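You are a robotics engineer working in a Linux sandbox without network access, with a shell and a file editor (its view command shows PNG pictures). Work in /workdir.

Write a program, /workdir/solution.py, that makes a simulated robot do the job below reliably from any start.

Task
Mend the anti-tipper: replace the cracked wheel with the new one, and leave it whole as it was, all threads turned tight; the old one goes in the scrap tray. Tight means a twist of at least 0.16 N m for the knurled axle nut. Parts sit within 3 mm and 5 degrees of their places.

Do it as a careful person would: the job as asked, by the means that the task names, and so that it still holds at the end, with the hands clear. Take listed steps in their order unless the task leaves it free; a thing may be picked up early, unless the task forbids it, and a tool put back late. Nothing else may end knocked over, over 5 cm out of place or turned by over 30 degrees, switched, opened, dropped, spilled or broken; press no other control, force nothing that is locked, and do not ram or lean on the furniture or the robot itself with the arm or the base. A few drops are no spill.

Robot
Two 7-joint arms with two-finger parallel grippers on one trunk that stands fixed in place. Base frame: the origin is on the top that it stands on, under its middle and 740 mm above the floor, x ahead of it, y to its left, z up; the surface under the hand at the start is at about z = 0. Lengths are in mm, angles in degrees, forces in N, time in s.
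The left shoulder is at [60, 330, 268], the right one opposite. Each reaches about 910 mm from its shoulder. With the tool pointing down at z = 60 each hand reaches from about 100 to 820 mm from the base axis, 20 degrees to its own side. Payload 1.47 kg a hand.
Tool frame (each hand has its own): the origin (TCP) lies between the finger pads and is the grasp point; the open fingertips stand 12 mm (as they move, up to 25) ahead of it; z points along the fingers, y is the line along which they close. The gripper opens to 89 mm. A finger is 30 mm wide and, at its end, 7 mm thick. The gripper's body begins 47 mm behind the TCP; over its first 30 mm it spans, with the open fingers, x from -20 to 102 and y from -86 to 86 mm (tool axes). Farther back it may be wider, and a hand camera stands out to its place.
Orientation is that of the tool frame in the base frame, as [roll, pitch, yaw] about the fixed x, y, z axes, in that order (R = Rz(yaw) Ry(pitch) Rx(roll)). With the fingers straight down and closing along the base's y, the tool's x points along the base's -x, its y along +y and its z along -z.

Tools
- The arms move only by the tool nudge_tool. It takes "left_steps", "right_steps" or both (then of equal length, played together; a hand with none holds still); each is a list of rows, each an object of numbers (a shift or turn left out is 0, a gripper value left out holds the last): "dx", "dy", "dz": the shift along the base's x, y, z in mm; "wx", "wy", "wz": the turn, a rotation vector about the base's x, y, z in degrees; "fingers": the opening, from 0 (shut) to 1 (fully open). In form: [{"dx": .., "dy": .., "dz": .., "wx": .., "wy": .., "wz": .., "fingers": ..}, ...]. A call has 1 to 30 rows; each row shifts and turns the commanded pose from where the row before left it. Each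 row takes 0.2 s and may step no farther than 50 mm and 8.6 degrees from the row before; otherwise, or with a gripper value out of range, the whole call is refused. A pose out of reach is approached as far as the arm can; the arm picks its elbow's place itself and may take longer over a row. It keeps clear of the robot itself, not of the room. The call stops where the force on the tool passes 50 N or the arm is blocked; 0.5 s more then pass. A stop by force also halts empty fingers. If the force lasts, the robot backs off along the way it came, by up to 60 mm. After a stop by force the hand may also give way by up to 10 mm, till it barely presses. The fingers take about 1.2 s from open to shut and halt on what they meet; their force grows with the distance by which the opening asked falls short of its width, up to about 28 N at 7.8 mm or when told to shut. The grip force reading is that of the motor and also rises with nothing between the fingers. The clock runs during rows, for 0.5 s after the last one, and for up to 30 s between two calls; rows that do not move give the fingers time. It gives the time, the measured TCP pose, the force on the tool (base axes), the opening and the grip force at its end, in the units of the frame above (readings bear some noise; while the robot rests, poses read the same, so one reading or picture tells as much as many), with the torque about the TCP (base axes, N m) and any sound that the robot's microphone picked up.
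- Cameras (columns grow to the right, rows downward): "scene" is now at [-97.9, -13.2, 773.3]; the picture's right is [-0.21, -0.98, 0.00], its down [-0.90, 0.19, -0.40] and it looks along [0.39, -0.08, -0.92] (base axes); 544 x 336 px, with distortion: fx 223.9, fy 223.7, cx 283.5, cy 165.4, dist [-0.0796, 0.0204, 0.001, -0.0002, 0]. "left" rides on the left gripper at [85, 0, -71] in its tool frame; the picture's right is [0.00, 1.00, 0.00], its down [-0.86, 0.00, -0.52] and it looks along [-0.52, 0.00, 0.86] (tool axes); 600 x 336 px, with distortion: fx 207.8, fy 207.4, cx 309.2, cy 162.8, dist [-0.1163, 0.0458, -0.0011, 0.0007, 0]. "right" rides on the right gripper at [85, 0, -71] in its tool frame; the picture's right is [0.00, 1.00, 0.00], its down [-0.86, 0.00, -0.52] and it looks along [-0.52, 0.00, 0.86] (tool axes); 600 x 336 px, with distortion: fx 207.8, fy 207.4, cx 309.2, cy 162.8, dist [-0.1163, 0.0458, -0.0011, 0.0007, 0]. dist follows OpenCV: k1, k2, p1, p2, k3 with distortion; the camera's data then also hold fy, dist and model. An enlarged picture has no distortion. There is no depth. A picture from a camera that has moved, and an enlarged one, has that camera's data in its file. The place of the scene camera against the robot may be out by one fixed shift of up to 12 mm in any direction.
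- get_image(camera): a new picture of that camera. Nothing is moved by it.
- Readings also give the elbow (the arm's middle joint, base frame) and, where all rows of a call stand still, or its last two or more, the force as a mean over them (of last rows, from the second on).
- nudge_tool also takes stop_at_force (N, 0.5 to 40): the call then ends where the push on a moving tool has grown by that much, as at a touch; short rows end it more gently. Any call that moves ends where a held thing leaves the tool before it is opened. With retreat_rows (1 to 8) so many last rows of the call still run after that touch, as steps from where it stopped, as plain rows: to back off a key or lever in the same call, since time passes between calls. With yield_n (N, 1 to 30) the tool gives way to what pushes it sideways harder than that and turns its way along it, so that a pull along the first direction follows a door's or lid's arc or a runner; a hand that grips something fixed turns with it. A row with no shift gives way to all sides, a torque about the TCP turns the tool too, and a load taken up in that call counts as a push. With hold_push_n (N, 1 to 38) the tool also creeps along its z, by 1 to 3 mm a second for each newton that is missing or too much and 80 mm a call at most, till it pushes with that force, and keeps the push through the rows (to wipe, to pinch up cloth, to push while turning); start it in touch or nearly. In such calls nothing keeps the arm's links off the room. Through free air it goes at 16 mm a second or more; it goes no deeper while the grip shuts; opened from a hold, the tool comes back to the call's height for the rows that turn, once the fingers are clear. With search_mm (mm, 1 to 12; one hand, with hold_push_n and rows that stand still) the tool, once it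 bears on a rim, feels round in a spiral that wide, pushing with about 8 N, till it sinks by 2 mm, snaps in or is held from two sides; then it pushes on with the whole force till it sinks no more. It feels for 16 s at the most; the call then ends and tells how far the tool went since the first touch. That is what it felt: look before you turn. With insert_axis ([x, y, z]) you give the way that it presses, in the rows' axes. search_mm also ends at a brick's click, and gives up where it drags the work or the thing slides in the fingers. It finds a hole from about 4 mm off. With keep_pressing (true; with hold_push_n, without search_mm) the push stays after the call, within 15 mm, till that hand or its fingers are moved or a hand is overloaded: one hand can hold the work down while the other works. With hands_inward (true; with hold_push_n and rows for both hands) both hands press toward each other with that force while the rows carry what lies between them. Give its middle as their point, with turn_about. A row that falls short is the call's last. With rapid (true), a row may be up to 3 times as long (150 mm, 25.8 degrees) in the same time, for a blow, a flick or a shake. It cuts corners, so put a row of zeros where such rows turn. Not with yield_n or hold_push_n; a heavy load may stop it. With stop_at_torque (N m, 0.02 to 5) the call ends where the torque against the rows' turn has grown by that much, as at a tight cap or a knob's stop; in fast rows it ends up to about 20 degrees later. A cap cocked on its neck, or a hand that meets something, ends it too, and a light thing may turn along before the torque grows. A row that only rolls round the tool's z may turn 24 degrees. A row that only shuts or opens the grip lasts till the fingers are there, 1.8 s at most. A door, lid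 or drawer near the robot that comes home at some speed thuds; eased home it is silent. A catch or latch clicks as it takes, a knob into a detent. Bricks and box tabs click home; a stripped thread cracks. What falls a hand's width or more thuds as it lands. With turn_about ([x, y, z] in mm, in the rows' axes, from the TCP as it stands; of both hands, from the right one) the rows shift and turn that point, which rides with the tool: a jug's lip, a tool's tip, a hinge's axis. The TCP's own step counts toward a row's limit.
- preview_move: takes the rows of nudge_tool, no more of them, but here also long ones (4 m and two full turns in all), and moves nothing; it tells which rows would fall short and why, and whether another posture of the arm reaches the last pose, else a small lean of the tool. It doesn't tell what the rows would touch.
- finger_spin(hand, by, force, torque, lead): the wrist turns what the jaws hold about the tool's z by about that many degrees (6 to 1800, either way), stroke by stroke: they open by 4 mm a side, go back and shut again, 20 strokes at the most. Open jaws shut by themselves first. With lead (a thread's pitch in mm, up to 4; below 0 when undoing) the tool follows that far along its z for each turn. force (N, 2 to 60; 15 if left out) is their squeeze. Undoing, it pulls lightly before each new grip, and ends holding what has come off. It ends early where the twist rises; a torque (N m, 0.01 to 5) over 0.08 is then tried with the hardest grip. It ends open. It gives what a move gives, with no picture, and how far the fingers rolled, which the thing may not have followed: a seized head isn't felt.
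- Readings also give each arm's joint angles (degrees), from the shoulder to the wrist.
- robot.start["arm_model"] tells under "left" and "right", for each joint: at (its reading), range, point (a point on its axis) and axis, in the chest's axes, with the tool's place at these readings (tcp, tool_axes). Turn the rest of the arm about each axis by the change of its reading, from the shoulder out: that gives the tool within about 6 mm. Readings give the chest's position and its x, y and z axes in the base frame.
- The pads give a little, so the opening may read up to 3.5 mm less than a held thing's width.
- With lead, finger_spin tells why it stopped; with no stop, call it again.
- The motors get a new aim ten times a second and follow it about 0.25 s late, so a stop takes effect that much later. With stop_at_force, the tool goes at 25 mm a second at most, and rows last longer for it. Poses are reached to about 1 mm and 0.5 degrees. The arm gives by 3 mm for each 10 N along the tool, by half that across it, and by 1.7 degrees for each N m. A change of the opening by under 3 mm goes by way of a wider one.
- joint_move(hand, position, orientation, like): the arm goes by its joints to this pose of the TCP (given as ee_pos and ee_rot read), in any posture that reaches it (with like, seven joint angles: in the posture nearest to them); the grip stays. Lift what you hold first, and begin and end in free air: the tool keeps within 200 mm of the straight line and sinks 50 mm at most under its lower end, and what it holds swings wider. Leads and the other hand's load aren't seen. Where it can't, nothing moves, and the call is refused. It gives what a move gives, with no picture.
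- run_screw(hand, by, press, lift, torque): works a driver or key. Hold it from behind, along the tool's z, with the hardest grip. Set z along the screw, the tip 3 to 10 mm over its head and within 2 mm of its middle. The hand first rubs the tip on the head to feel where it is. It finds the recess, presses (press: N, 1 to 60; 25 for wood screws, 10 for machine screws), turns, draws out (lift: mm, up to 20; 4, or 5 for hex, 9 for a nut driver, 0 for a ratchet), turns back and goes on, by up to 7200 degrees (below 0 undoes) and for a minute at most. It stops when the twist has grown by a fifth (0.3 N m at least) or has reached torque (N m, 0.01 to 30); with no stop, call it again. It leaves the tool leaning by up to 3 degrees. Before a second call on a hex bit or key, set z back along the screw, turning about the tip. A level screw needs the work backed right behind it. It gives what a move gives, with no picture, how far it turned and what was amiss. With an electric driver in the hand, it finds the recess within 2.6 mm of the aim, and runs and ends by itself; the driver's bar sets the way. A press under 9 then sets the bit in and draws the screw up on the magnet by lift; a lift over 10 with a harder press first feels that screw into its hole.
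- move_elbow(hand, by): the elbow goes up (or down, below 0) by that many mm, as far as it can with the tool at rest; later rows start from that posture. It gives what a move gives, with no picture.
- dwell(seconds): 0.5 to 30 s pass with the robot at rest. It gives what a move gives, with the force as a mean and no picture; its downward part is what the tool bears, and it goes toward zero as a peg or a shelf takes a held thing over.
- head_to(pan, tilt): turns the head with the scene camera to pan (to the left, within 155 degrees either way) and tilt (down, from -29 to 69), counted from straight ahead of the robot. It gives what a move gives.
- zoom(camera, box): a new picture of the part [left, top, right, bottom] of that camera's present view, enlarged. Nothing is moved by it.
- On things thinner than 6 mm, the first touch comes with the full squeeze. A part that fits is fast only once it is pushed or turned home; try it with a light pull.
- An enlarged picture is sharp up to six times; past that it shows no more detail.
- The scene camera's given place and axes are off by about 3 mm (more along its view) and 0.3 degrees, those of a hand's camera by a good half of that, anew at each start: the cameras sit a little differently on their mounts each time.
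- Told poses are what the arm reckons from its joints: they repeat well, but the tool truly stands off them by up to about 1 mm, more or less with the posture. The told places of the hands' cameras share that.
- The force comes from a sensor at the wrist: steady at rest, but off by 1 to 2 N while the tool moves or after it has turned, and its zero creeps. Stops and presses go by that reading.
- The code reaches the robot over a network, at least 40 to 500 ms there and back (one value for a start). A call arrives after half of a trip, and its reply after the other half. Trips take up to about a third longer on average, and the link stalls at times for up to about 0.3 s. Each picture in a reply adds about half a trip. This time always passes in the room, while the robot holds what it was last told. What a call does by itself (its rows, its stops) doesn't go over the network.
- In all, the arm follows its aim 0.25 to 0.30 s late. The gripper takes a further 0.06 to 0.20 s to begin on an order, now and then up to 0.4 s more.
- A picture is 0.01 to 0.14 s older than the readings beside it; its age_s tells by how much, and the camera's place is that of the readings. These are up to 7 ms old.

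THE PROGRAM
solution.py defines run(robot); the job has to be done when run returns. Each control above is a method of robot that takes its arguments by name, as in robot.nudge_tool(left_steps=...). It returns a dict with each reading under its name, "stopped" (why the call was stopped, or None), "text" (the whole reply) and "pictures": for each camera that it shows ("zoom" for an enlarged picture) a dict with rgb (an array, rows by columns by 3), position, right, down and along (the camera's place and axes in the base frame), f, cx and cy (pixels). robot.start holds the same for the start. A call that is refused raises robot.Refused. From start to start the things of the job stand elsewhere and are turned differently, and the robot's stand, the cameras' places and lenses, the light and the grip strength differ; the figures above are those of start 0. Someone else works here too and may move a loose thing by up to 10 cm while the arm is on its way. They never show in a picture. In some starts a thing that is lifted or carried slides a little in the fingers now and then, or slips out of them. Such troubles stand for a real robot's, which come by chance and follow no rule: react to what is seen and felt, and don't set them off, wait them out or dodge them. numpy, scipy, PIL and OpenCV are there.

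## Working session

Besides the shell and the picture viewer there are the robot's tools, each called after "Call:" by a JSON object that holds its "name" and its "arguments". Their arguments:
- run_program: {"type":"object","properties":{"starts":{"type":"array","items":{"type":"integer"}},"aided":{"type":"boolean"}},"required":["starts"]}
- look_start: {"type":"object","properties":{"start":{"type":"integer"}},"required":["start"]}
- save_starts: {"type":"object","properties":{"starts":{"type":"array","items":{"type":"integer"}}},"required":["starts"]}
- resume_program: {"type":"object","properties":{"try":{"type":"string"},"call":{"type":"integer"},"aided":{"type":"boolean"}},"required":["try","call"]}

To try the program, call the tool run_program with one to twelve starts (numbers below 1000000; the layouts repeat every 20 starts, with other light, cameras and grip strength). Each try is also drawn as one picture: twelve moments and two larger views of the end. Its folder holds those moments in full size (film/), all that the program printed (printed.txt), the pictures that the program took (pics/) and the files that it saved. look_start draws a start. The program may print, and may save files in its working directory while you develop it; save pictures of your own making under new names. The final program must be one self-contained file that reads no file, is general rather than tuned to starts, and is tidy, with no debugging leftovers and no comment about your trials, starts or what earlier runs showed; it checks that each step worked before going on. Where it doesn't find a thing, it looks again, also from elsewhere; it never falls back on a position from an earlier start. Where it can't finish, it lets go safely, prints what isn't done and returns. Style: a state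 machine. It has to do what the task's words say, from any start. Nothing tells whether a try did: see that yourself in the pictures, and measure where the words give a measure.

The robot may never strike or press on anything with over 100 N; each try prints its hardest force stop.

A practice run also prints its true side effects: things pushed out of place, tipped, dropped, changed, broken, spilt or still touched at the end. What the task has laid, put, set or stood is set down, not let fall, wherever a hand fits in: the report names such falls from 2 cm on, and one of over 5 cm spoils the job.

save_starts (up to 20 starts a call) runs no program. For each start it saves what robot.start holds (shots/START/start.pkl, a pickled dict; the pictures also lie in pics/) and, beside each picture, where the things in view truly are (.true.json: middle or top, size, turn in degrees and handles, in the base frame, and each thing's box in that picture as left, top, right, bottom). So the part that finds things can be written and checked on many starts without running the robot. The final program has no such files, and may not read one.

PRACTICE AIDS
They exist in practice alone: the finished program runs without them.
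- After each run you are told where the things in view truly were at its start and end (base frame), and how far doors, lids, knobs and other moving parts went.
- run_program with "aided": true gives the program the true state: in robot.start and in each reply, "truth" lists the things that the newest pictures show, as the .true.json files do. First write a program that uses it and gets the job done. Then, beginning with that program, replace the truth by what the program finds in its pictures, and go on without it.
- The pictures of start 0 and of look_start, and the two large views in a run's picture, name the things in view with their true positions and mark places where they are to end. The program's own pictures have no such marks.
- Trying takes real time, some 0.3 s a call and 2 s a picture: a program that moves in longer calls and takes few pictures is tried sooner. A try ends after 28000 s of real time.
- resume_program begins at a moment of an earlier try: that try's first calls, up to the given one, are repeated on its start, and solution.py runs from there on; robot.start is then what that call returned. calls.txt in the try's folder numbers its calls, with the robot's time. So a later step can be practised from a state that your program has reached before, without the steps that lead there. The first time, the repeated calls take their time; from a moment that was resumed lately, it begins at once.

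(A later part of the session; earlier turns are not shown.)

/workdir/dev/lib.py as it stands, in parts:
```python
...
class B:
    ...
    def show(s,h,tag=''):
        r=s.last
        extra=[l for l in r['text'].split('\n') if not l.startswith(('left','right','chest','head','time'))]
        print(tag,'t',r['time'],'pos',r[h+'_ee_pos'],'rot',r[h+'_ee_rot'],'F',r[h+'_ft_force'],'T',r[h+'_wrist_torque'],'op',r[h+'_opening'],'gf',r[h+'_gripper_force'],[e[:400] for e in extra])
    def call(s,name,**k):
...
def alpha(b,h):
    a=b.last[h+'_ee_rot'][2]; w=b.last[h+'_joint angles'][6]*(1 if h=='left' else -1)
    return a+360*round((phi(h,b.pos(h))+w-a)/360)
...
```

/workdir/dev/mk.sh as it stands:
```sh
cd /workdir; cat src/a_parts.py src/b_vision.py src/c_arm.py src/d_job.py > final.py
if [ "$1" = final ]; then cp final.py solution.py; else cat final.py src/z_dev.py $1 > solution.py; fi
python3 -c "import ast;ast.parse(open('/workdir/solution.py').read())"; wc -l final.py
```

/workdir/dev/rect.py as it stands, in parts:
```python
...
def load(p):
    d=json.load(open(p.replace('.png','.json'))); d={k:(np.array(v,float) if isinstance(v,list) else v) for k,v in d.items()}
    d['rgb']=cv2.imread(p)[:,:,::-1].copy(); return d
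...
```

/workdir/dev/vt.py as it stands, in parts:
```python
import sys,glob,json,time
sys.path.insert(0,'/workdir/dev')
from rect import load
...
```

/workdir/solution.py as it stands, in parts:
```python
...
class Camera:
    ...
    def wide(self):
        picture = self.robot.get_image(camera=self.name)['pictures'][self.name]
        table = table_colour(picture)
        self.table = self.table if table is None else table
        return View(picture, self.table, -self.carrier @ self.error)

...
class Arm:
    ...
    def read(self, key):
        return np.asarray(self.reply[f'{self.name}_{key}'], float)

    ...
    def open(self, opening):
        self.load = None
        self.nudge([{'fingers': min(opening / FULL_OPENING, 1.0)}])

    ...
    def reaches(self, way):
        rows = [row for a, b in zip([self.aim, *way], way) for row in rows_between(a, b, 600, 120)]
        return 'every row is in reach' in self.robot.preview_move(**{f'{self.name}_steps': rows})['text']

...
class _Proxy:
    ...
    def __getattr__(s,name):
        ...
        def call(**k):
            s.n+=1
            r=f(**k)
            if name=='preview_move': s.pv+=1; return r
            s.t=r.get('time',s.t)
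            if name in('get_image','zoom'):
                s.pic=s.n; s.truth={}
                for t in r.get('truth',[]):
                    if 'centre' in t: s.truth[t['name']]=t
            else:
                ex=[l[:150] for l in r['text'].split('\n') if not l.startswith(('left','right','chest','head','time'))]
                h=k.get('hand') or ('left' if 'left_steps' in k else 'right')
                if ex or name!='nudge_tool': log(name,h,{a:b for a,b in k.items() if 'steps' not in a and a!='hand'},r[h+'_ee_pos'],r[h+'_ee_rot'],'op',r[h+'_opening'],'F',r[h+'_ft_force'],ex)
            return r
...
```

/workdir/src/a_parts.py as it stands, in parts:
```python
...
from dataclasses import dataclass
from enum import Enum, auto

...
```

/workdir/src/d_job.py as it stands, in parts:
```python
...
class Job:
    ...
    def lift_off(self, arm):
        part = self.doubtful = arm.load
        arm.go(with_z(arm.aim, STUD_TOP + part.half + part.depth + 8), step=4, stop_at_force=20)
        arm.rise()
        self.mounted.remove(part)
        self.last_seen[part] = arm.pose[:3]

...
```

Call:
{"name": "run_program", "arguments": {"starts": [0,4,9,15], "aided": true}}

```text
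start 0: the program crashed; ended at 0 s after 0 calls; force stops 0; side effects: none; picture: runs/022_start0/film.png
truly, at the start (base frame, mm): new wheel middle [271.0, -8.0, 11.0], turned 129.0 degrees; knurled axle nut middle [250.0, -100.0, 74.0], turned -90.0 degrees; axle cap middle [250.0, -100.0, 89.0], turned -90.0 degrees; cracked wheel middle [250.0, -100.0, 55.0], turned -90.0 degrees; scrap tray top [233.0, 183.0, 4.0], turned -69.0 degrees; wheel leaflet middle [518.0, -142.0, 133.0], turned -82.0 degrees; angle bracket middle [435.0, 220.0, 30.0], turned -65.0 degrees; safety goggles middle [540.0, 230.0, 37.0], turned -96.0 degrees; masking tape middle [540.0, -440.0, 13.0], turned -90.0 degrees; scrap tray middle [233.0, 183.0, 15.0], turned -69.0 degrees; marker pen middle [435.0, -490.0, 9.0], turned -82.0 degrees; tape measure middle [670.0, -430.0, 33.0], turned -70.0 degrees; sanding block middle [430.0, 370.0, 15.0], turned -78.0 degrees; box of wood screws middle [665.0, 220.0, 26.0], turned -85.0 degrees
truly, at the end (base frame, mm): new wheel middle [271.0, -8.0, 11.0], turned 129.0 degrees; knurled axle nut middle [250.0, -100.0, 74.0], turned -90.0 degrees; axle cap middle [250.0, -100.0, 89.0], turned -90.0 degrees; cracked wheel middle [250.0, -100.0, 55.0], turned -90.0 degrees; scrap tray top [233.0, 183.0, 4.0], turned -69.0 degrees; wheel leaflet middle [518.0, -142.0, 133.0], turned -82.0 degrees; angle bracket middle [435.0, 220.0, 30.0], turned -65.0 degrees; safety goggles middle [540.0, 230.0, 37.0], turned -96.0 degrees; masking tape middle [540.0, -440.0, 13.0], turned -90.0 degrees; scrap tray middle [233.0, 183.0, 15.0], turned -69.0 degrees; marker pen middle [435.0, -490.0, 9.0], turned -82.0 degrees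; tape measure middle [670.0, -430.0, 33.0], turned -70.0 degrees; sanding block middle [430.0, 370.0, 15.0], turned -78.0 degrees; box of wood screws middle [665.0, 220.0, 26.0], turned -85.0 degrees
Traceback (most recent call last):
  File "solution.py", line 572, in <module>
    class State(Enum):
  File "solution.py", line 582, in State
    DONE = auto()
    ^^^^
TypeError: unable to increment 'tighten the nut'

start 4: the program crashed; ended at 0 s after 0 calls; force stops 0; side effects: none; picture: runs/022_start4/film.png
truly, at the start (base frame, mm): new wheel middle [79.0, 227.0, 11.0], turned 95.0 degrees; knurled axle nut middle [150.0, 50.0, 74.0], turned -90.0 degrees; axle cap middle [150.0, 50.0, 89.0], turned -90.0 degrees; cracked wheel middle [150.0, 50.0, 55.0], turned -90.0 degrees; scrap tray top [219.0, 83.0, 4.0], turned 109.0 degrees; wheel leaflet middle [445.0, 5.0, 133.0], turned -92.0 degrees; safety goggles middle [440.0, 380.0, 37.0], turned -96.0 degrees; angle bracket middle [335.0, 370.0, 30.0], turned -65.0 degrees; scrap tray middle [219.0, 83.0, 15.0], turned 109.0 degrees; masking tape middle [440.0, -290.0, 13.0], turned -90.0 degrees; glue bottle middle [430.0, 550.0, 88.0], turned -80.0 degrees; box of wood screws middle [565.0, 370.0, 26.0], turned -85.0 degrees; sanding block middle [330.0, 520.0, 15.0], turned -78.0 degrees; tape measure middle [570.0, -280.0, 33.0], turned -70.0 degrees; marker pen middle [335.0, -340.0, 9.0], turned -82.0 degrees; duct tape middle [550.0, 530.0, 24.0], turned -90.0 degrees
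truly, at the end (base frame, mm): new wheel middle [79.0, 227.0, 11.0], turned 95.0 degrees; knurled axle nut middle [150.0, 50.0, 74.0], turned -90.0 degrees; axle cap middle [150.0, 50.0, 89.0], turned -90.0 degrees; cracked wheel middle [150.0, 50.0, 55.0], turned -90.0 degrees; scrap tray top [219.0, 83.0, 4.0], turned 109.0 degrees; wheel leaflet middle [445.0, 5.0, 133.0], turned -92.0 degrees; safety goggles middle [440.0, 380.0, 37.0], turned -96.0 degrees; angle bracket middle [335.0, 370.0, 30.0], turned -65.0 degrees; scrap tray middle [219.0, 83.0, 15.0], turned 109.0 degrees; masking tape middle [440.0, -290.0, 13.0], turned -90.0 degrees; glue bottle middle [430.0, 550.0, 88.0], turned -80.0 degrees; box of wood screws middle [565.0, 370.0, 26.0], turned -85.0 degrees; sanding block middle [330.0, 520.0, 15.0], turned -78.0 degrees; tape measure middle [570.0, -280.0, 33.0], turned -70.0 degrees; marker pen middle [335.0, -340.0, 9.0], turned -82.0 degrees; duct tape middle [550.0, 530.0, 24.0], turned -90.0 degrees
Traceback (most recent call last):
  File "solution.py", line 572, in <module>
    class State(Enum):
  File "solution.py", line 582, in State
    DONE = auto()
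    ^^^^
TypeError: unable to increment 'tighten the nut'

start 9: the program crashed; ended at 0 s after 0 calls; force stops 0; side effects: none; picture: runs/022_start9/film.png
truly, at the start (base frame, mm): new wheel middle [247.0, 115.0, 11.0], turned 51.0 degrees; knurled axle nut middle [200.0, 50.0, 74.0], turned -90.0 degrees; axle cap middle [200.0, 50.0, 89.0], turned -90.0 degrees; cracked wheel middle [200.0, 50.0, 55.0], turned -90.0 degrees; scrap tray top [32.0, 146.0, 4.0], turned 87.0 degrees; safety goggles middle [490.0, 380.0, 37.0], turned -96.0 degrees; angle bracket middle [385.0, 370.0, 30.0], turned -65.0 degrees; wheel leaflet middle [540.0, -1.0, 133.0], turned -94.0 degrees; sanding block middle [380.0, 520.0, 15.0], turned -78.0 degrees; glue bottle middle [480.0, 550.0, 88.0], turned -80.0 degrees; box of wood screws middle [615.0, 370.0, 26.0], turned -85.0 degrees; duct tape middle [600.0, 530.0, 24.0], turned -90.0 degrees
truly, at the end (base frame, mm): new wheel middle [247.0, 115.0, 11.0], turned 51.0 degrees; knurled axle nut middle [200.0, 50.0, 74.0], turned -90.0 degrees; axle cap middle [200.0, 50.0, 89.0], turned -90.0 degrees; cracked wheel middle [200.0, 50.0, 55.0], turned -90.0 degrees; scrap tray top [32.0, 146.0, 4.0], turned 87.0 degrees; safety goggles middle [490.0, 380.0, 37.0], turned -96.0 degrees; angle bracket middle [385.0, 370.0, 30.0], turned -65.0 degrees; wheel leaflet middle [540.0, -1.0, 133.0], turned -94.0 degrees; sanding block middle [380.0, 520.0, 15.0], turned -78.0 degrees; glue bottle middle [480.0, 550.0, 88.0], turned -80.0 degrees; box of wood screws middle [615.0, 370.0, 26.0], turned -85.0 degrees; duct tape middle [600.0, 530.0, 24.0], turned -90.0 degrees
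Traceback (most recent call last):
  File "solution.py", line 572, in <module>
    class State(Enum):
  File "solution.py", line 582, in State
    DONE = auto()
    ^^^^
TypeError: unable to increment 'tighten the nut'

start 15: the program crashed; ended at 0 s after 0 calls; force stops 0; side effects: none; picture: runs/022_start15/film.png
truly, at the start (base frame, mm): new wheel middle [103.0, -30.0, 11.0], turned 160.0 degrees; knurled axle nut middle [150.0, -100.0, 74.0], turned -90.0 degrees; axle cap middle [150.0, -100.0, 89.0], turned -90.0 degrees; cracked wheel middle [150.0, -100.0, 55.0], turned -90.0 degrees; scrap tray top [93.0, 166.0, 4.0], turned -99.0 degrees; wheel leaflet middle [393.0, -125.0, 133.0], turned -92.0 degrees; masking tape middle [440.0, -440.0, 13.0], turned -90.0 degrees; marker pen middle [335.0, -490.0, 9.0], turned -82.0 degrees; tape measure middle [570.0, -430.0, 33.0], turned -70.0 degrees; spring clamp middle [452.0, -609.0, 12.0], turned -85.0 degrees; safety goggles middle [440.0, 230.0, 37.0], turned -96.0 degrees; nail brush middle [330.0, -640.0, 17.0], turned -100.0 degrees; box of wood screws middle [565.0, 220.0, 26.0], turned -85.0 degrees; oil can middle [550.0, -610.0, 93.0], turned -75.0 degrees; angle bracket middle [335.0, 220.0, 30.0], turned -65.0 degrees
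truly, at the end (base frame, mm): new wheel middle [103.0, -30.0, 11.0], turned 160.0 degrees; knurled axle nut middle [150.0, -100.0, 74.0], turned -90.0 degrees; axle cap middle [150.0, -100.0, 89.0], turned -90.0 degrees; cracked wheel middle [150.0, -100.0, 55.0], turned -90.0 degrees; scrap tray top [93.0, 166.0, 4.0], turned -99.0 degrees; wheel leaflet middle [393.0, -125.0, 133.0], turned -92.0 degrees; masking tape middle [440.0, -440.0, 13.0], turned -90.0 degrees; marker pen middle [335.0, -490.0, 9.0], turned -82.0 degrees; tape measure middle [570.0, -430.0, 33.0], turned -70.0 degrees; spring clamp middle [452.0, -609.0, 12.0], turned -85.0 degrees; safety goggles middle [440.0, 230.0, 37.0], turned -96.0 degrees; nail brush middle [330.0, -640.0, 17.0], turned -100.0 degrees; box of wood screws middle [565.0, 220.0, 26.0], turned -85.0 degrees; oil can middle [550.0, -610.0, 93.0], turned -75.0 degrees; angle bracket middle [335.0, 220.0, 30.0], turned -65.0 degrees
Traceback (most recent call last):
  File "solution.py", line 572, in <module>
    class State(Enum):
  File "solution.py", line 582, in State
    DONE = auto()
    ^^^^
TypeError: unable to increment 'tighten the nut'
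```

```bash
cd /workdir && sed -i "s/    DONE = auto()/    DONE = 'nothing'/" src/d_job.py && sed -i 's/from enum import Enum, auto/from enum import Enum/' src/a_parts.py && cat > dev/dry.py <<'E'
"""dry run: ideal mock robot, stubbed vision; catches coding errors only"""
import sys,os,pickle,glob,numpy as np,builtins,ast
sys.path.insert(0,'/workdir/dev'); from rect import load
from scipy.spatial.transform import Rotation as Rot
src=open('/workdir/solution.py').read()
os.makedirs('/tmp/dry',exist_ok=True); os.chdir('/tmp/dry')
import types; M=types.ModuleType('sol'); sys.modules['sol']=M; G=M.__dict__; exec(compile(src,'solution.py','exec'),G)
tree=ast.parse(src); stored={n.id for n in ast.walk(tree) if isinstance(n,ast.Name) and not isinstance(n.ctx,ast.Load)}|{a.arg for a in ast.walk(tree) if isinstance(a,ast.arg)}|{h.name for h in ast.walk(tree) if isinstance(h,(ast.ExceptHandler,ast.FunctionDef))}
print('undefined:',{n.id for n in ast.walk(tree) if isinstance(n,ast.Name)}-stored-set(G)-set(dir(builtins)))
class R:
    class Refused(Exception): pass
    def __init__(s):
        s.start=pickle.load(open('/workdir/shots/2/start.pkl','rb')); s.s={k:v for k,v in s.start.items() if k!='pictures'}; s.n=0; s.w=0
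    def rep(s,**k): s.s['time']+=1; return {**s.s,'stopped':None,'text':'',**k}
    def nudge_tool(s,left_steps=None,right_steps=None,**k):
        h='left' if left_steps else 'right'; rows=left_steps or right_steps; assert len(rows)<=30
        for r in rows:
            d=np.array([r.get(x,0) for x in('dx','dy','dz')]); w=np.array([r.get(x,0) for x in('wx','wy','wz')]); assert np.linalg.norm(d)<=50 and np.linalg.norm(w)<=8.6
            s.s[h+'_ee_pos']=list(s.s[h+'_ee_pos']+d); s.s[h+'_ee_rot']=list((Rot.from_rotvec(w,degrees=True)*Rot.from_euler('xyz',s.s[h+'_ee_rot'],degrees=True)).as_euler('xyz',degrees=True))
            j=list(s.s[h+'_joint angles']); j[6]+=w[2]*(1 if h=='left' else -1); s.s[h+'_joint angles']=j
            s.s[h+'_wrist_torque']=[0,0,0.3 if w[2]<0 else 0]
            if 'fingers' in r:
                s.s[h+'_opening']=r['fingers']*89 or s.s[h+'_opening']-15
        return s.rep(stopped='force' if k.get('stop_at_force')==3 else None)
    def preview_move(s,**k): assert len(list(k.values())[0])<=30; return dict(text='every row is in reach')
    def head_to(s,**k): return s.rep()
    def dwell(s,**k): return s.rep()
    def finger_spin(s,**k): return s.rep(text='it has come off; the twist at the wrist rose')
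    def get_image(s,camera): return dict(pictures={camera:load('/workdir/runs/013_start2/pics/004_scene.png')},text='')
    def zoom(s,camera,box): return dict(pictures={'zoom':load('/workdir/runs/013_start2/pics/006_zoom.png')},text='')
f0,s0=G['fit'],G['spot']
def fit(view,stack,guess,*a,**k):
    f0(view,stack,guess,*a,**k); return G['Place'](guess.centre,guess.axis,0.9 if guess.axis[2]>0.9 else 0.5)
def spot(view,part,centre,half,height):
    r=s0(view,part,centre,half,height)
    if part.name=='cracked wheel' and height<30 and half>200: return [(1,np.array([150,138.,height]))]
    return r or [(1,np.array([centre[0],centre[1],height]))]
G['fit'],G['spot']=fit,spot
G['run'](R())
E
sh dev/mk.sh && time python3 dev/dry.py; grep -E "plan|SETBACK" /tmp/dry/log.txt | cut -c1-150 | head -30
```

```text
1028 final.py
undefined: set()
While trying to put on the nut: the axle nut does not sit square in the fingers.
While trying to put on the nut: the axle nut does not sit square in the fingers.
While trying to put on the nut: the axle nut does not sit square in the fingers.
While trying to put on the nut: the axle nut does not sit square in the fingers.
While trying to put on the nut: the axle nut does not sit square in the fingers.
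While trying to put on the nut: the axle nut does not sit square in the fingers.
Not done: put on the nut; tighten the nut; put on the cap; check the finished work
  10    5.0   plan axle cap left [250. -98. 140.   0.   0. -90.]  previews 3 clear 32
  16    7.0   plan axle cap left [250. -98. 140.   0.   0.  75.]  previews 1 clear 33
  24   10.0   plan axle cap right [250. -98. 140.   0.   0. -90.]  previews 2 clear 32
  30   12.0   plan axle cap right [250. -98. 140.   0.   0.  90.]  previews 1 clear 40
  40   15.0   plan axle cap right [ 164.  -120.    27.7    0.     0.    45. ]  previews 2 clear 8
  41   15.0   plan axle cap right [252.  -97.  109.4   0.    0.    0. ]  previews 1 clear 20
  51   22.0   plan axle cap right [ 164.  -120.    27.7    0.     0.    45. ]  previews 1 clear 8
  64   29.0   plan axle nut right [ 164.  -120.    27.2    0.     0.    45. ]  previews 2 clear 7
  65   29.0   plan axle nut right [252. -97.  94.   0.   0.   0.]  previews 1 clear 9
  76   37.0   plan axle nut right [ 164.  -120.    27.2    0.     0.    45. ]  previews 1 clear 7
  89   44.0   plan cracked wheel left [154.  138.   29.2   0.    0.    0. ]  previews 2 clear 15
  90   44.0   plan cracked wheel left [252. -97.  69.   0.   0.  15.]  previews 1 clear 17
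 100   51.0   plan cracked wheel left [154.  138.   29.2   0.    0.   15. ]  previews 1 clear 15
 114   58.0   plan new wheel right [242.  -27.   25.2   0.    0.   75. ]  previews 2 clear 15
 126   65.0   plan new wheel right [252. -97.  69.   0.   0.  75.]  previews 1 clear -1
 141   72.0   plan axle nut right [ 264.  -153.9   31.1    0.   -24.   -90. ]  previews 2 clear -8
 153   79.0   plan axle nut right [ 161.9 -112.1   31.1    0.   -24.   -75. ]  previews 1 clear 10
 166   86.0   plan axle nut right [ 264.  -153.9   31.1    0.   -24.   -90. ]  previews 2 clear -8
 178   93.0   plan axle nut right [ 161.9 -112.1   31.1    0.   -24.   -75. ]  previews 1 clear 10
 191  100.0   plan axle nut right [ 264.  -153.9   31.1    0.   -24.   -90. ]  previews 2 clear -8
 203  107.0   plan axle nut right [ 161.9 -112.1   31.1    0.   -24.   -75. ]  previews 1 clear 10
 216  114.0   plan axle nut right [ 264.  -153.9   31.1    0.   -24.   -90. ]  previews 2 clear -8
 228  121.0   plan axle nut right [ 161.9 -112.1   31.1    0.   -24.   -75. ]  previews 1 clear 10
 235  126.0 SETBACK the axle nut does not sit square in the fingers
 241  128.0   plan axle nut right [ 264.  -153.9   31.1    0.   -24.   -90. ]  previews 2 clear -8
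 253  135.0   plan axle nut right [ 161.9 -112.1   31.1    0.   -24.   -75. ]  previews 1 clear 10
 266  142.0   plan axle nut right [ 264.  -153.9   31.1    0.   -24.   -90. ]  previews 2 clear -8
 278  149.0   plan axle nut right [ 161.9 -112.1   31.1    0.   -24.   -75. ]  previews 1 clear 10
 291  156.0   plan axle nut right [ 264.  -153.9   31.1    0.   -24.   -90. ]  previews 2 clear -8
 303  163.0   plan axle nut right [ 161.9 -112.1   31.1    0.   -24.   -75. ]  previews 1 clear 10
real	1m38.235s
user	1m33.831s
sys	0m5.590s
```

```bash
cd /workdir && ls && wc -l src/*.py && cat src/a_parts.py src/b_vision.py
```

```text
dev
final.py
pics
runs
shots
solution.py
src
start0
tab.py
   76 src/a_parts.py
  295 src/b_vision.py
  191 src/c_arm.py
  466 src/d_job.py
   69 src/z_dev.py
 1097 total
"""Replace the cracked wheel of the anti-tipper with the new one.

A state machine takes off the cap, the knurled nut and the cracked wheel, lays the wheel in the
scrap tray, and puts on the new wheel, the nut and the cap. Things are found roughly with the
scene camera and then closely with a hand's camera. Each state checks its own result, and is
tried again from a fresh look when something was moved, missed or dropped.

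Lengths are in mm and angles in degrees. A pose is [x, y, z, roll, lean, heading]: with the three
angles at zero the fingers point down and the hand's camera is on the +x side of them; heading
turns the hand about the vertical, and lean tips the wrist toward the camera's side.
"""
from dataclasses import dataclass
from enum import Enum

import cv2
import numpy as np
from scipy.spatial.transform import Rotation

UP = np.array([0.0, 0.0, 1.0])


class Setback(Exception):
    """A step did not work out."""


# ---------------------------------------------------------------------------- the parts

@dataclass(frozen=True)
class Part:
    """A round part; its heights are counted from its middle, along its axis."""
    name: str
    outline: tuple      # (radius, height) corners of its profile
    rims: tuple         # (radius, height) of the circles that show on its faces
    rings: tuple        # (inner radius, outer radius, kind of colour) as it shows from above
    face: float         # height at which these rings lie
    seat: float         # height of its middle above the table when it is on the axle
    depth: float        # how far ahead of the TCP its middle is held
    push: float         # force that sets it on the axle, N

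    @property
    def radius(self):
        return max(radius for radius, _ in self.outline)

    @property
    def half(self):
        return max(height for _, height in self.outline + self.rims)

    @property
    def opening(self):
        return 2 * self.radius + 15


def both_faces(circles):
    return tuple((radius, side * height) for radius, height in circles for side in (1, -1))


TYRE = both_faces(((28.8, 2.5), (28.4, 5.5), (27.4, 7.8), (25.4, 9.7), (22.5, 10.5), (19.3, 10.6)))
HUB = both_faces(((19.3, 10.6), (9.7, 11.2)))
OLD_WHEEL = Part('cracked wheel', TYRE, HUB, ((20, 26, 'brown'), (14, 17, 'dark'), (31, 35, 'not brown')),
                 face=11.0, seat=55.0, depth=14.0, push=6.0)
NEW_WHEEL = Part('new wheel', TYRE, HUB, ((20, 25, 'pale'), (11, 17, 'dark'), (31, 35, 'not pale')),
                 face=11.0, seat=55.0, depth=14.0, push=6.0)
NUT = Part('axle nut', ((9.0, -7.0), (13.5, -3.0), (13.5, 7.0)),
           ((13.5, 7.0), (4.1, 7.0), (13.5, -3.0), (9.0, -7.0), (4.1, -7.0)),
           ((5, 12, 'grey'), (16, 20, 'table')), face=7.0, seat=74.0, depth=20.0, push=6.0)
CAP = Part('axle cap', ((8.8, -7.7), (8.8, 4.8), (6.8, 7.7)), ((8.8, -7.7), (6.0, -7.7)),
           ((0, 8, 'red'), (15, 20, 'not red')), face=0.0, seat=89.4, depth=20.0, push=14.0)

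STUD_TOP = 91.0
THREAD_LENGTH = 7.5             # how far above its seat the nut leaves the thread
PITCH = 1.25
TIGHT = 0.16                    # N m
TRAY_HALF = np.array([70.0, 55.0])
TRAY_FLOOR, TRAY_RIM = 4.0, 30.0


# ---------------------------------------------------------------------------- seeing

def ramp(value, low, high):
    return np.clip((value - low) / (high - low), 0, 1)


def turn_2d(angle):
    cos, sin = np.cos(np.radians(angle)), np.sin(np.radians(angle))
    return np.array([[cos, -sin], [sin, cos]])


def angle_between(a, b):
    return np.degrees(np.arccos(np.clip(np.dot(a, b), -1, 1)))


def square_grid(centre, half, cell):
    """The xy places of the cells of a square, indexed by x and then by y."""
    steps = np.arange(-round(half / cell), round(half / cell) + 1) * cell
    return np.stack(np.meshgrid(steps + centre[0], steps + centre[1], indexing='ij'), -1)


def at_height(xy, z):
    xy = np.asarray(xy, float)[..., :2]
    return np.concatenate([xy, np.full(xy.shape[:-1] + (1,), float(z))], -1)


def colour_planes(picture):
    """Brightness, red against green and blue against green, as logarithms."""
    logs = np.log(picture['rgb'].astype(np.float32) + 6)
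    return np.dstack([logs.mean(2), logs[..., 0] - logs[..., 1], logs[..., 2] - logs[..., 1]])


def table_colour(picture):
    """The colour planes' values on the green table, or None if too little of it shows."""
    planes = cv2.blur(colour_planes(picture), (5, 5)).reshape(-1, 3)
    green = (planes[:, 1] + planes[:, 2] < -0.2) & (np.abs(planes[:, 1] - planes[:, 2]) < 0.4)
    return np.median(planes[green], 0) if green.mean() > 0.03 else None


class View:
    """A picture with its camera. Its colours are counted from those of the table."""

    def __init__(self, picture, table, shift):
        self.position = np.asarray(picture['position'], float) + shift
        self.axes = np.array([picture['right'], picture['down'], picture['along']], float)
        self.focal = np.array([picture['f'], picture.get('fy', picture['f'])])
        self.middle = np.array([picture['cx'], picture['cy']])
        self.distortion = picture.get('dist', np.zeros(5))
        self.size = np.array(picture['rgb'].shape[1::-1])
        self.planes = cv2.GaussianBlur(colour_planes(picture), (0, 0), 0.8) - table

    def project(self, points):
        local = (np.asarray(points, float) - self.position) @ self.axes.T
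        x, y = np.moveaxis(local[..., :2] / np.maximum(local[..., 2:], 1.0), -1, 0)
        k1, k2, p1, p2 = self.distortion[:4]
        square = x * x + y * y
        stretch = 1 + k1 * square + k2 * square ** 2
        bent = [x * stretch + 2 * p1 * x * y + p2 * (square + 2 * x * x),
                y * stretch + 2 * p2 * x * y + p1 * (square + 2 * y * y)]
        return np.stack(bent, -1) * self.focal + self.middle

    def pixels_per_mm(self, point):
        return self.focal[0] / max((point - self.position) @ self.axes[2], 1.0)

    def shows(self, pixels):
        return np.all((pixels >= 1) & (pixels <= self.size - 2), -1)

    def sample(self, pixels):
        pixels = np.clip(pixels, -1, self.size).astype(np.float32)
        return cv2.remap(self.planes, pixels, None, cv2.INTER_LINEAR, borderMode=cv2.BORDER_REPLICATE)

    def kinds(self, grid, z):
        """How much each cell of a level grid at height z looks like each kind of colour, 0 to 1."""
        pixels = self.project(at_height(grid, z))
        shown = self.shows(pixels).astype(np.float32)
        cell = grid[1, 0, 0] - grid[0, 0, 0]
        planes = self.sample(pixels)
        light = planes[..., 0] - cv2.GaussianBlur(planes[..., 0], (0, 0), 10 / cell)
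        red, blue = np.moveaxis(cv2.GaussianBlur(planes[..., 1:], (0, 0), 1 / cell), -1, 0)
        kinds = {'table': 1 - ramp(np.hypot(red, blue), 0.08, 0.14), 'red': ramp(red, 0.55, 0.85),
                 'dark': ramp(-light, 0.0, 0.2)}
        kinds['brown'] = ramp(red - blue, 0.2, 0.32) * (1 - kinds['red'])
        kinds['grey'] = ramp(red, 0.05, 0.12) * ramp(blue, -0.02, 0.05) * (1 - kinds['red'])
        kinds['pale'] = kinds['grey'] * (1 - kinds['brown']) * ramp(light, 0.0, 0.15)
        kinds.update({'not ' + name: 1 - share for name, share in kinds.items()})
        return {name: (share * shown).astype(np.float32) for name, share in kinds.items()}


def spot(view, part, centre, half, height):
    """Places within `half` of `centre` where the part's colours show, best first."""
    grid = square_grid(centre, half + 36, 1.0)
    kinds = view.kinds(grid, height + part.face)
    radius = np.linalg.norm(square_grid((0, 0), 36, 1.0), axis=-1)
    score = 1.0
    for inner, outer, kind in part.rings:
        ring = ((radius >= inner) & (radius <= outer)).astype(np.float32)
        score = score * cv2.filter2D(kinds[kind], -1, ring / ring.sum())
    peaks = (score > 0.15) & (score >= cv2.dilate(score, np.ones((25, 25))))
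    peaks &= np.abs(grid - np.asarray(centre)[:2]).max(-1) <= half
    order = np.argsort(-score[peaks])
    return [(score[peaks][i], at_height(grid[peaks][i], height)) for i in order[:5]]


@dataclass
class Tray:
    centre: np.ndarray
    yaw: float

    def corners(self, margin):
        signs = np.array([[1, 1], [1, -1], [-1, -1], [-1, 1]])
        return self.centre + (signs * (TRAY_HALF + margin)) @ turn_2d(self.yaw).T

    def beyond(self, points):
        """How far points lie outside the tray's rim; below 0 inside it."""
        return (np.abs((points[..., :2] - self.centre) @ turn_2d(self.yaw)) - TRAY_HALF).max(-1)


def spot_tray(view, centre, half):
    """The red tray within `half` of `centre`, or None."""
    grid = square_grid(centre, half + 100, 2.0)
    low, high = view.kinds(grid, TRAY_FLOOR), view.kinds(grid, TRAY_RIM)
    red = np.minimum(low['red'], high['red'])
    evidence = red - np.maximum(low['table'], high['table'])
    best, tray = 0.35, None
    for yaw in range(0, 180, 3):
        beyond = Tray(np.zeros(2), yaw).beyond(square_grid((0, 0), 100, 2.0))
        inside, around = (beyond <= 0).astype(np.float32), ((beyond > 0) & (beyond < 10)).astype(np.float32)
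        score = (cv2.filter2D(evidence, -1, inside, borderType=cv2.BORDER_CONSTANT)
                 - cv2.filter2D(red, -1, around, borderType=cv2.BORDER_CONSTANT)) / inside.sum()
        if score.max() > best:
            best, tray = score.max(), Tray(grid[np.unravel_index(score.argmax(), score.shape)], yaw)
    return tray


@dataclass
class Place:
    """Where a part is: its middle, its axis, and the share of its edges that a picture showed."""
    centre: np.ndarray
    axis: np.ndarray
    match: float = 0.0

    @property
    def tilt(self):
        return angle_between(self.axis, UP)

    def circles(self, circles, count=72):
        """Points on circles round the axis, by circle and then by angle."""
        across = np.linalg.svd(self.axis[None])[2][1:]
        angles = np.linspace(0, 2 * np.pi, count, endpoint=False)
        spokes = np.column_stack([np.cos(angles), np.sin(angles)]) @ across
        return np.array([self.centre + radius * spokes + height * self.axis for radius, height in circles])


def silhouette(view, part, place):
    """The points of a part that make its outline in the view."""
    points = place.circles(part.outline).reshape(-1, 3)
    return points[cv2.convexHull(view.project(points).astype(np.float32), returnPoints=False).ravel()]


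def visible_edges(view, stack, place):
    """Points a millimetre apart on the edges of a stack of parts, with their normals in the view."""
    points, normals = np.empty((0, 3)), np.empty((0, 2))
    for part in stack:
        own = Place(place.centre + (part.seat - stack[0].seat) * place.axis, place.axis)
        hull = silhouette(view, part, own)
        cover = view.project(hull).astype(np.float32)
        clear = [cv2.pointPolygonTest(cover, tuple(pixel), True) < -2 for pixel in view.project(points)]
        points, normals = points[clear], normals[clear]
        facing = (view.position - own.centre) @ own.axis
        for loop in [hull, *own.circles([rim for rim in part.rims if rim[1] * facing > 0])]:
            loop = np.vstack([loop, loop[:1]])
            way = np.r_[0, np.cumsum(np.linalg.norm(np.diff(loop, axis=0), axis=1))]
            loop = np.column_stack([np.interp(np.arange(0, way[-1], 1.0), way, column) for column in loop.T])
            along = view.project(np.roll(loop, -1, 0)) - view.project(np.roll(loop, 1, 0))
            along /= np.linalg.norm(along, axis=1, keepdims=True) + 1e-9
            points, normals = np.vstack([points, loop]), np.vstack([normals, along[:, ::-1] * [1, -1]])
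    shown = view.shows(view.project(points))
    return points[shown], normals[shown]


def contrast_at(view, pixels, normals, width):
    return np.linalg.norm(view.sample(pixels + normals * width) - view.sample(pixels - normals * width), axis=-1)


def best_shift(view, points, normals, reach):
    """The shift across the view, in mm, that lays the most points on edges."""
    scale = view.pixels_per_mm(points.mean(0))
    shifts = square_grid((0, 0), reach, 0.5).reshape(-1, 2)
    contrast = contrast_at(view, view.project(points) + shifts[:, None] * scale, normals, max(1.0, 0.5 * scale))
    return shifts[np.minimum(contrast, 0.5).mean(1).argmax()]


def nearest_edges(view, points, normals, reach):
    """For each point, the way along its normal to the plainest edge within reach, and that edge's contrast."""
    offsets = np.linspace(-reach, reach, 41)
    scale = view.pixels_per_mm(points.mean(0))
    line = view.project(points)[:, None] + normals[:, None] * offsets[:, None] * scale
    contrast = contrast_at(view, line, normals[:, None], max(1.0, 0.25 * scale))
    best = np.argmax(contrast * (1 - 0.7 * (offsets / reach) ** 2), 1)
    return offsets[best], contrast[np.arange(len(best)), best]


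def fit(view, stack, guess, slack, frame=np.eye(3)):
    """Move a stack of parts (lowest first) from a guess till its edges lie on those in the view.

    `slack` tells how sure the guess is: mm along, and degrees about, the three axes of `frame`.
    """
    slack = np.r_[slack[:3], np.radians(slack[3:])]
    change, place = np.zeros(6), guess
    for reach in (None, 3, 2.5, 2, 1.5, 1, 1, 0.7, 0.7):
        points, normals = visible_edges(view, stack, place)
        if len(points) < 20:
            return Place(guess.centre, guess.axis)
        if reach:
            offsets, contrast = nearest_edges(view, points, normals, reach)
        else:
            offsets, contrast, reach = normals @ best_shift(view, points, normals, 7), 1.0, 3
        pixels, scale = view.project(points), view.pixels_per_mm(points.mean(0))
        slope = np.column_stack([((view.project(points + unit) - pixels) * normals).sum(1) for unit in np.eye(3)])
        slope = np.hstack([slope @ frame, np.cross(points - place.centre, slope) @ frame]) / scale
        step = np.zeros(6)
        for spread in (reach, reach / 2, reach / 3, reach / 4):
            weight = ramp(contrast, 0.03, 0.25) / (1 + ((offsets - slope @ step) / spread) ** 2) ** 2 / reach ** 2
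            step = np.linalg.solve(slope.T @ (weight[:, None] * slope) + np.diag(slack ** -2.0),
                                   slope.T @ (weight * offsets) - change / slack ** 2)
        change += step
        place = Place(guess.centre + frame @ change[:3], Rotation.from_rotvec(frame @ change[3:]).apply(guess.axis))
    offsets, contrast = nearest_edges(view, *visible_edges(view, stack, place), 1.6)
    place.match = float(np.mean((np.abs(offsets) < 0.5) & (contrast > 0.08)))
    return place


class Room:
    """How much room there is round the things on the table.

    Known things count with their own shapes. Whatever else hides the table from the scene camera
    counts as CLUTTER_TOP high, and as taller where it hides both a point and the table under it.
    """
    CLUTTER_TOP = 75.0
    LEVELS = np.array([0, 15, 30, 45, 60, CLUTTER_TOP + 1, 100, 130, 170])
    CELL = 3.0

    def __init__(self, view, axle, tray, lying):
        self.axle, self.tray, self.lying = axle, tray, lying
        self.grid = square_grid((200, 0), 480, self.CELL)
        self.eye = view.position
        clutter = (view.kinds(self.grid, 0)['table'] < 0.5).astype(np.uint8)
        known = [Place(at_height(axle, 0), UP).circles([(20, 0), (34, 44), (34, 68), (14, 100)])]
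        known += [place.circles([(part.radius + 7, side * part.half) for side in (1, -1)])
                  for part, place in lying.items()]
        known += [np.array([at_height(tray.corners(9), z) for z in (0, TRAY_RIM)])] if tray else []
        for points in known:
            cv2.fillConvexPoly(clutter, cv2.convexHull(self.shadow(points.reshape(-1, 3)).astype(np.int32)), 0)
        clutter = cv2.morphologyEx(clutter, cv2.MORPH_OPEN, np.ones((3, 3), np.uint8))
        taken, self.distances = np.zeros_like(clutter), []
        for level in self.LEVELS[::-1]:
            hidden = cv2.remap(clutter, self.shadow(at_height(self.grid, level)), None, cv2.INTER_NEAREST)
            taken = taken | (hidden & clutter if level > self.CLUTTER_TOP else hidden)
            outside, inside = (cv2.distanceTransform(mask, cv2.DIST_L2, 3) for mask in (1 - taken, taken))
            self.distances.insert(0, (outside - inside) * self.CELL)
        self.distances = np.array(self.distances)

    def shadow(self, points):
        """The cell (column, row) of the table that each point hides from the scene camera."""
        on_table = self.eye + (points - self.eye) * self.eye[2] / (self.eye[2] - points[..., 2:])
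        return ((on_table[..., :2] - self.grid[0, 0]) / self.CELL)[..., ::-1].astype(np.float32)

    def clearance(self, points, ignore=None):
        """Each point's distance from the nearest thing, leaving out one part."""
        level = np.clip(np.searchsorted(self.LEVELS, points[..., 2], 'right') - 1, 0, None)
        cell = np.clip(np.round((points[..., :2] - self.grid[0, 0]) / self.CELL), 0, len(self.grid) - 1).astype(int)
        clear = self.distances[level, cell[..., 0], cell[..., 1]]
        drums = [(place.centre, part.radius, place.centre[2] + part.half)
                 for part, place in self.lying.items() if part is not ignore]
        if ignore is None or ignore in self.lying:
            drums += [(self.axle, 30, NUT.seat), (self.axle, 14, CAP.seat + CAP.half)]
        for centre, radius, top in drums:
            aside = np.linalg.norm(points[..., :2] - centre[:2], axis=-1) - radius
            clear = np.minimum(clear, np.maximum(aside, points[..., 2] - top))
        if self.tray:
            aside = np.abs(self.tray.beyond(points) + 1.5) - 1.5
            clear = np.minimum(clear, np.maximum(aside, points[..., 2] - TRAY_RIM))
        return clear

    def free_spots(self):
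        """Bare places on the table near the axle, the roomiest first."""
        points = at_height(self.grid[::4, ::4].reshape(-1, 2), 0)
        points = points[(points[:, 0] > 140) & (np.abs(points[:, 1]) < 240)]
        clear = self.clearance(points)
        if self.tray:
            clear = np.minimum(clear, self.tray.beyond(points))
        score = np.minimum(clear, 60) - 0.1 * np.linalg.norm(points[:, :2] - self.axle, axis=1)
        return points[np.argsort(-score)]
```

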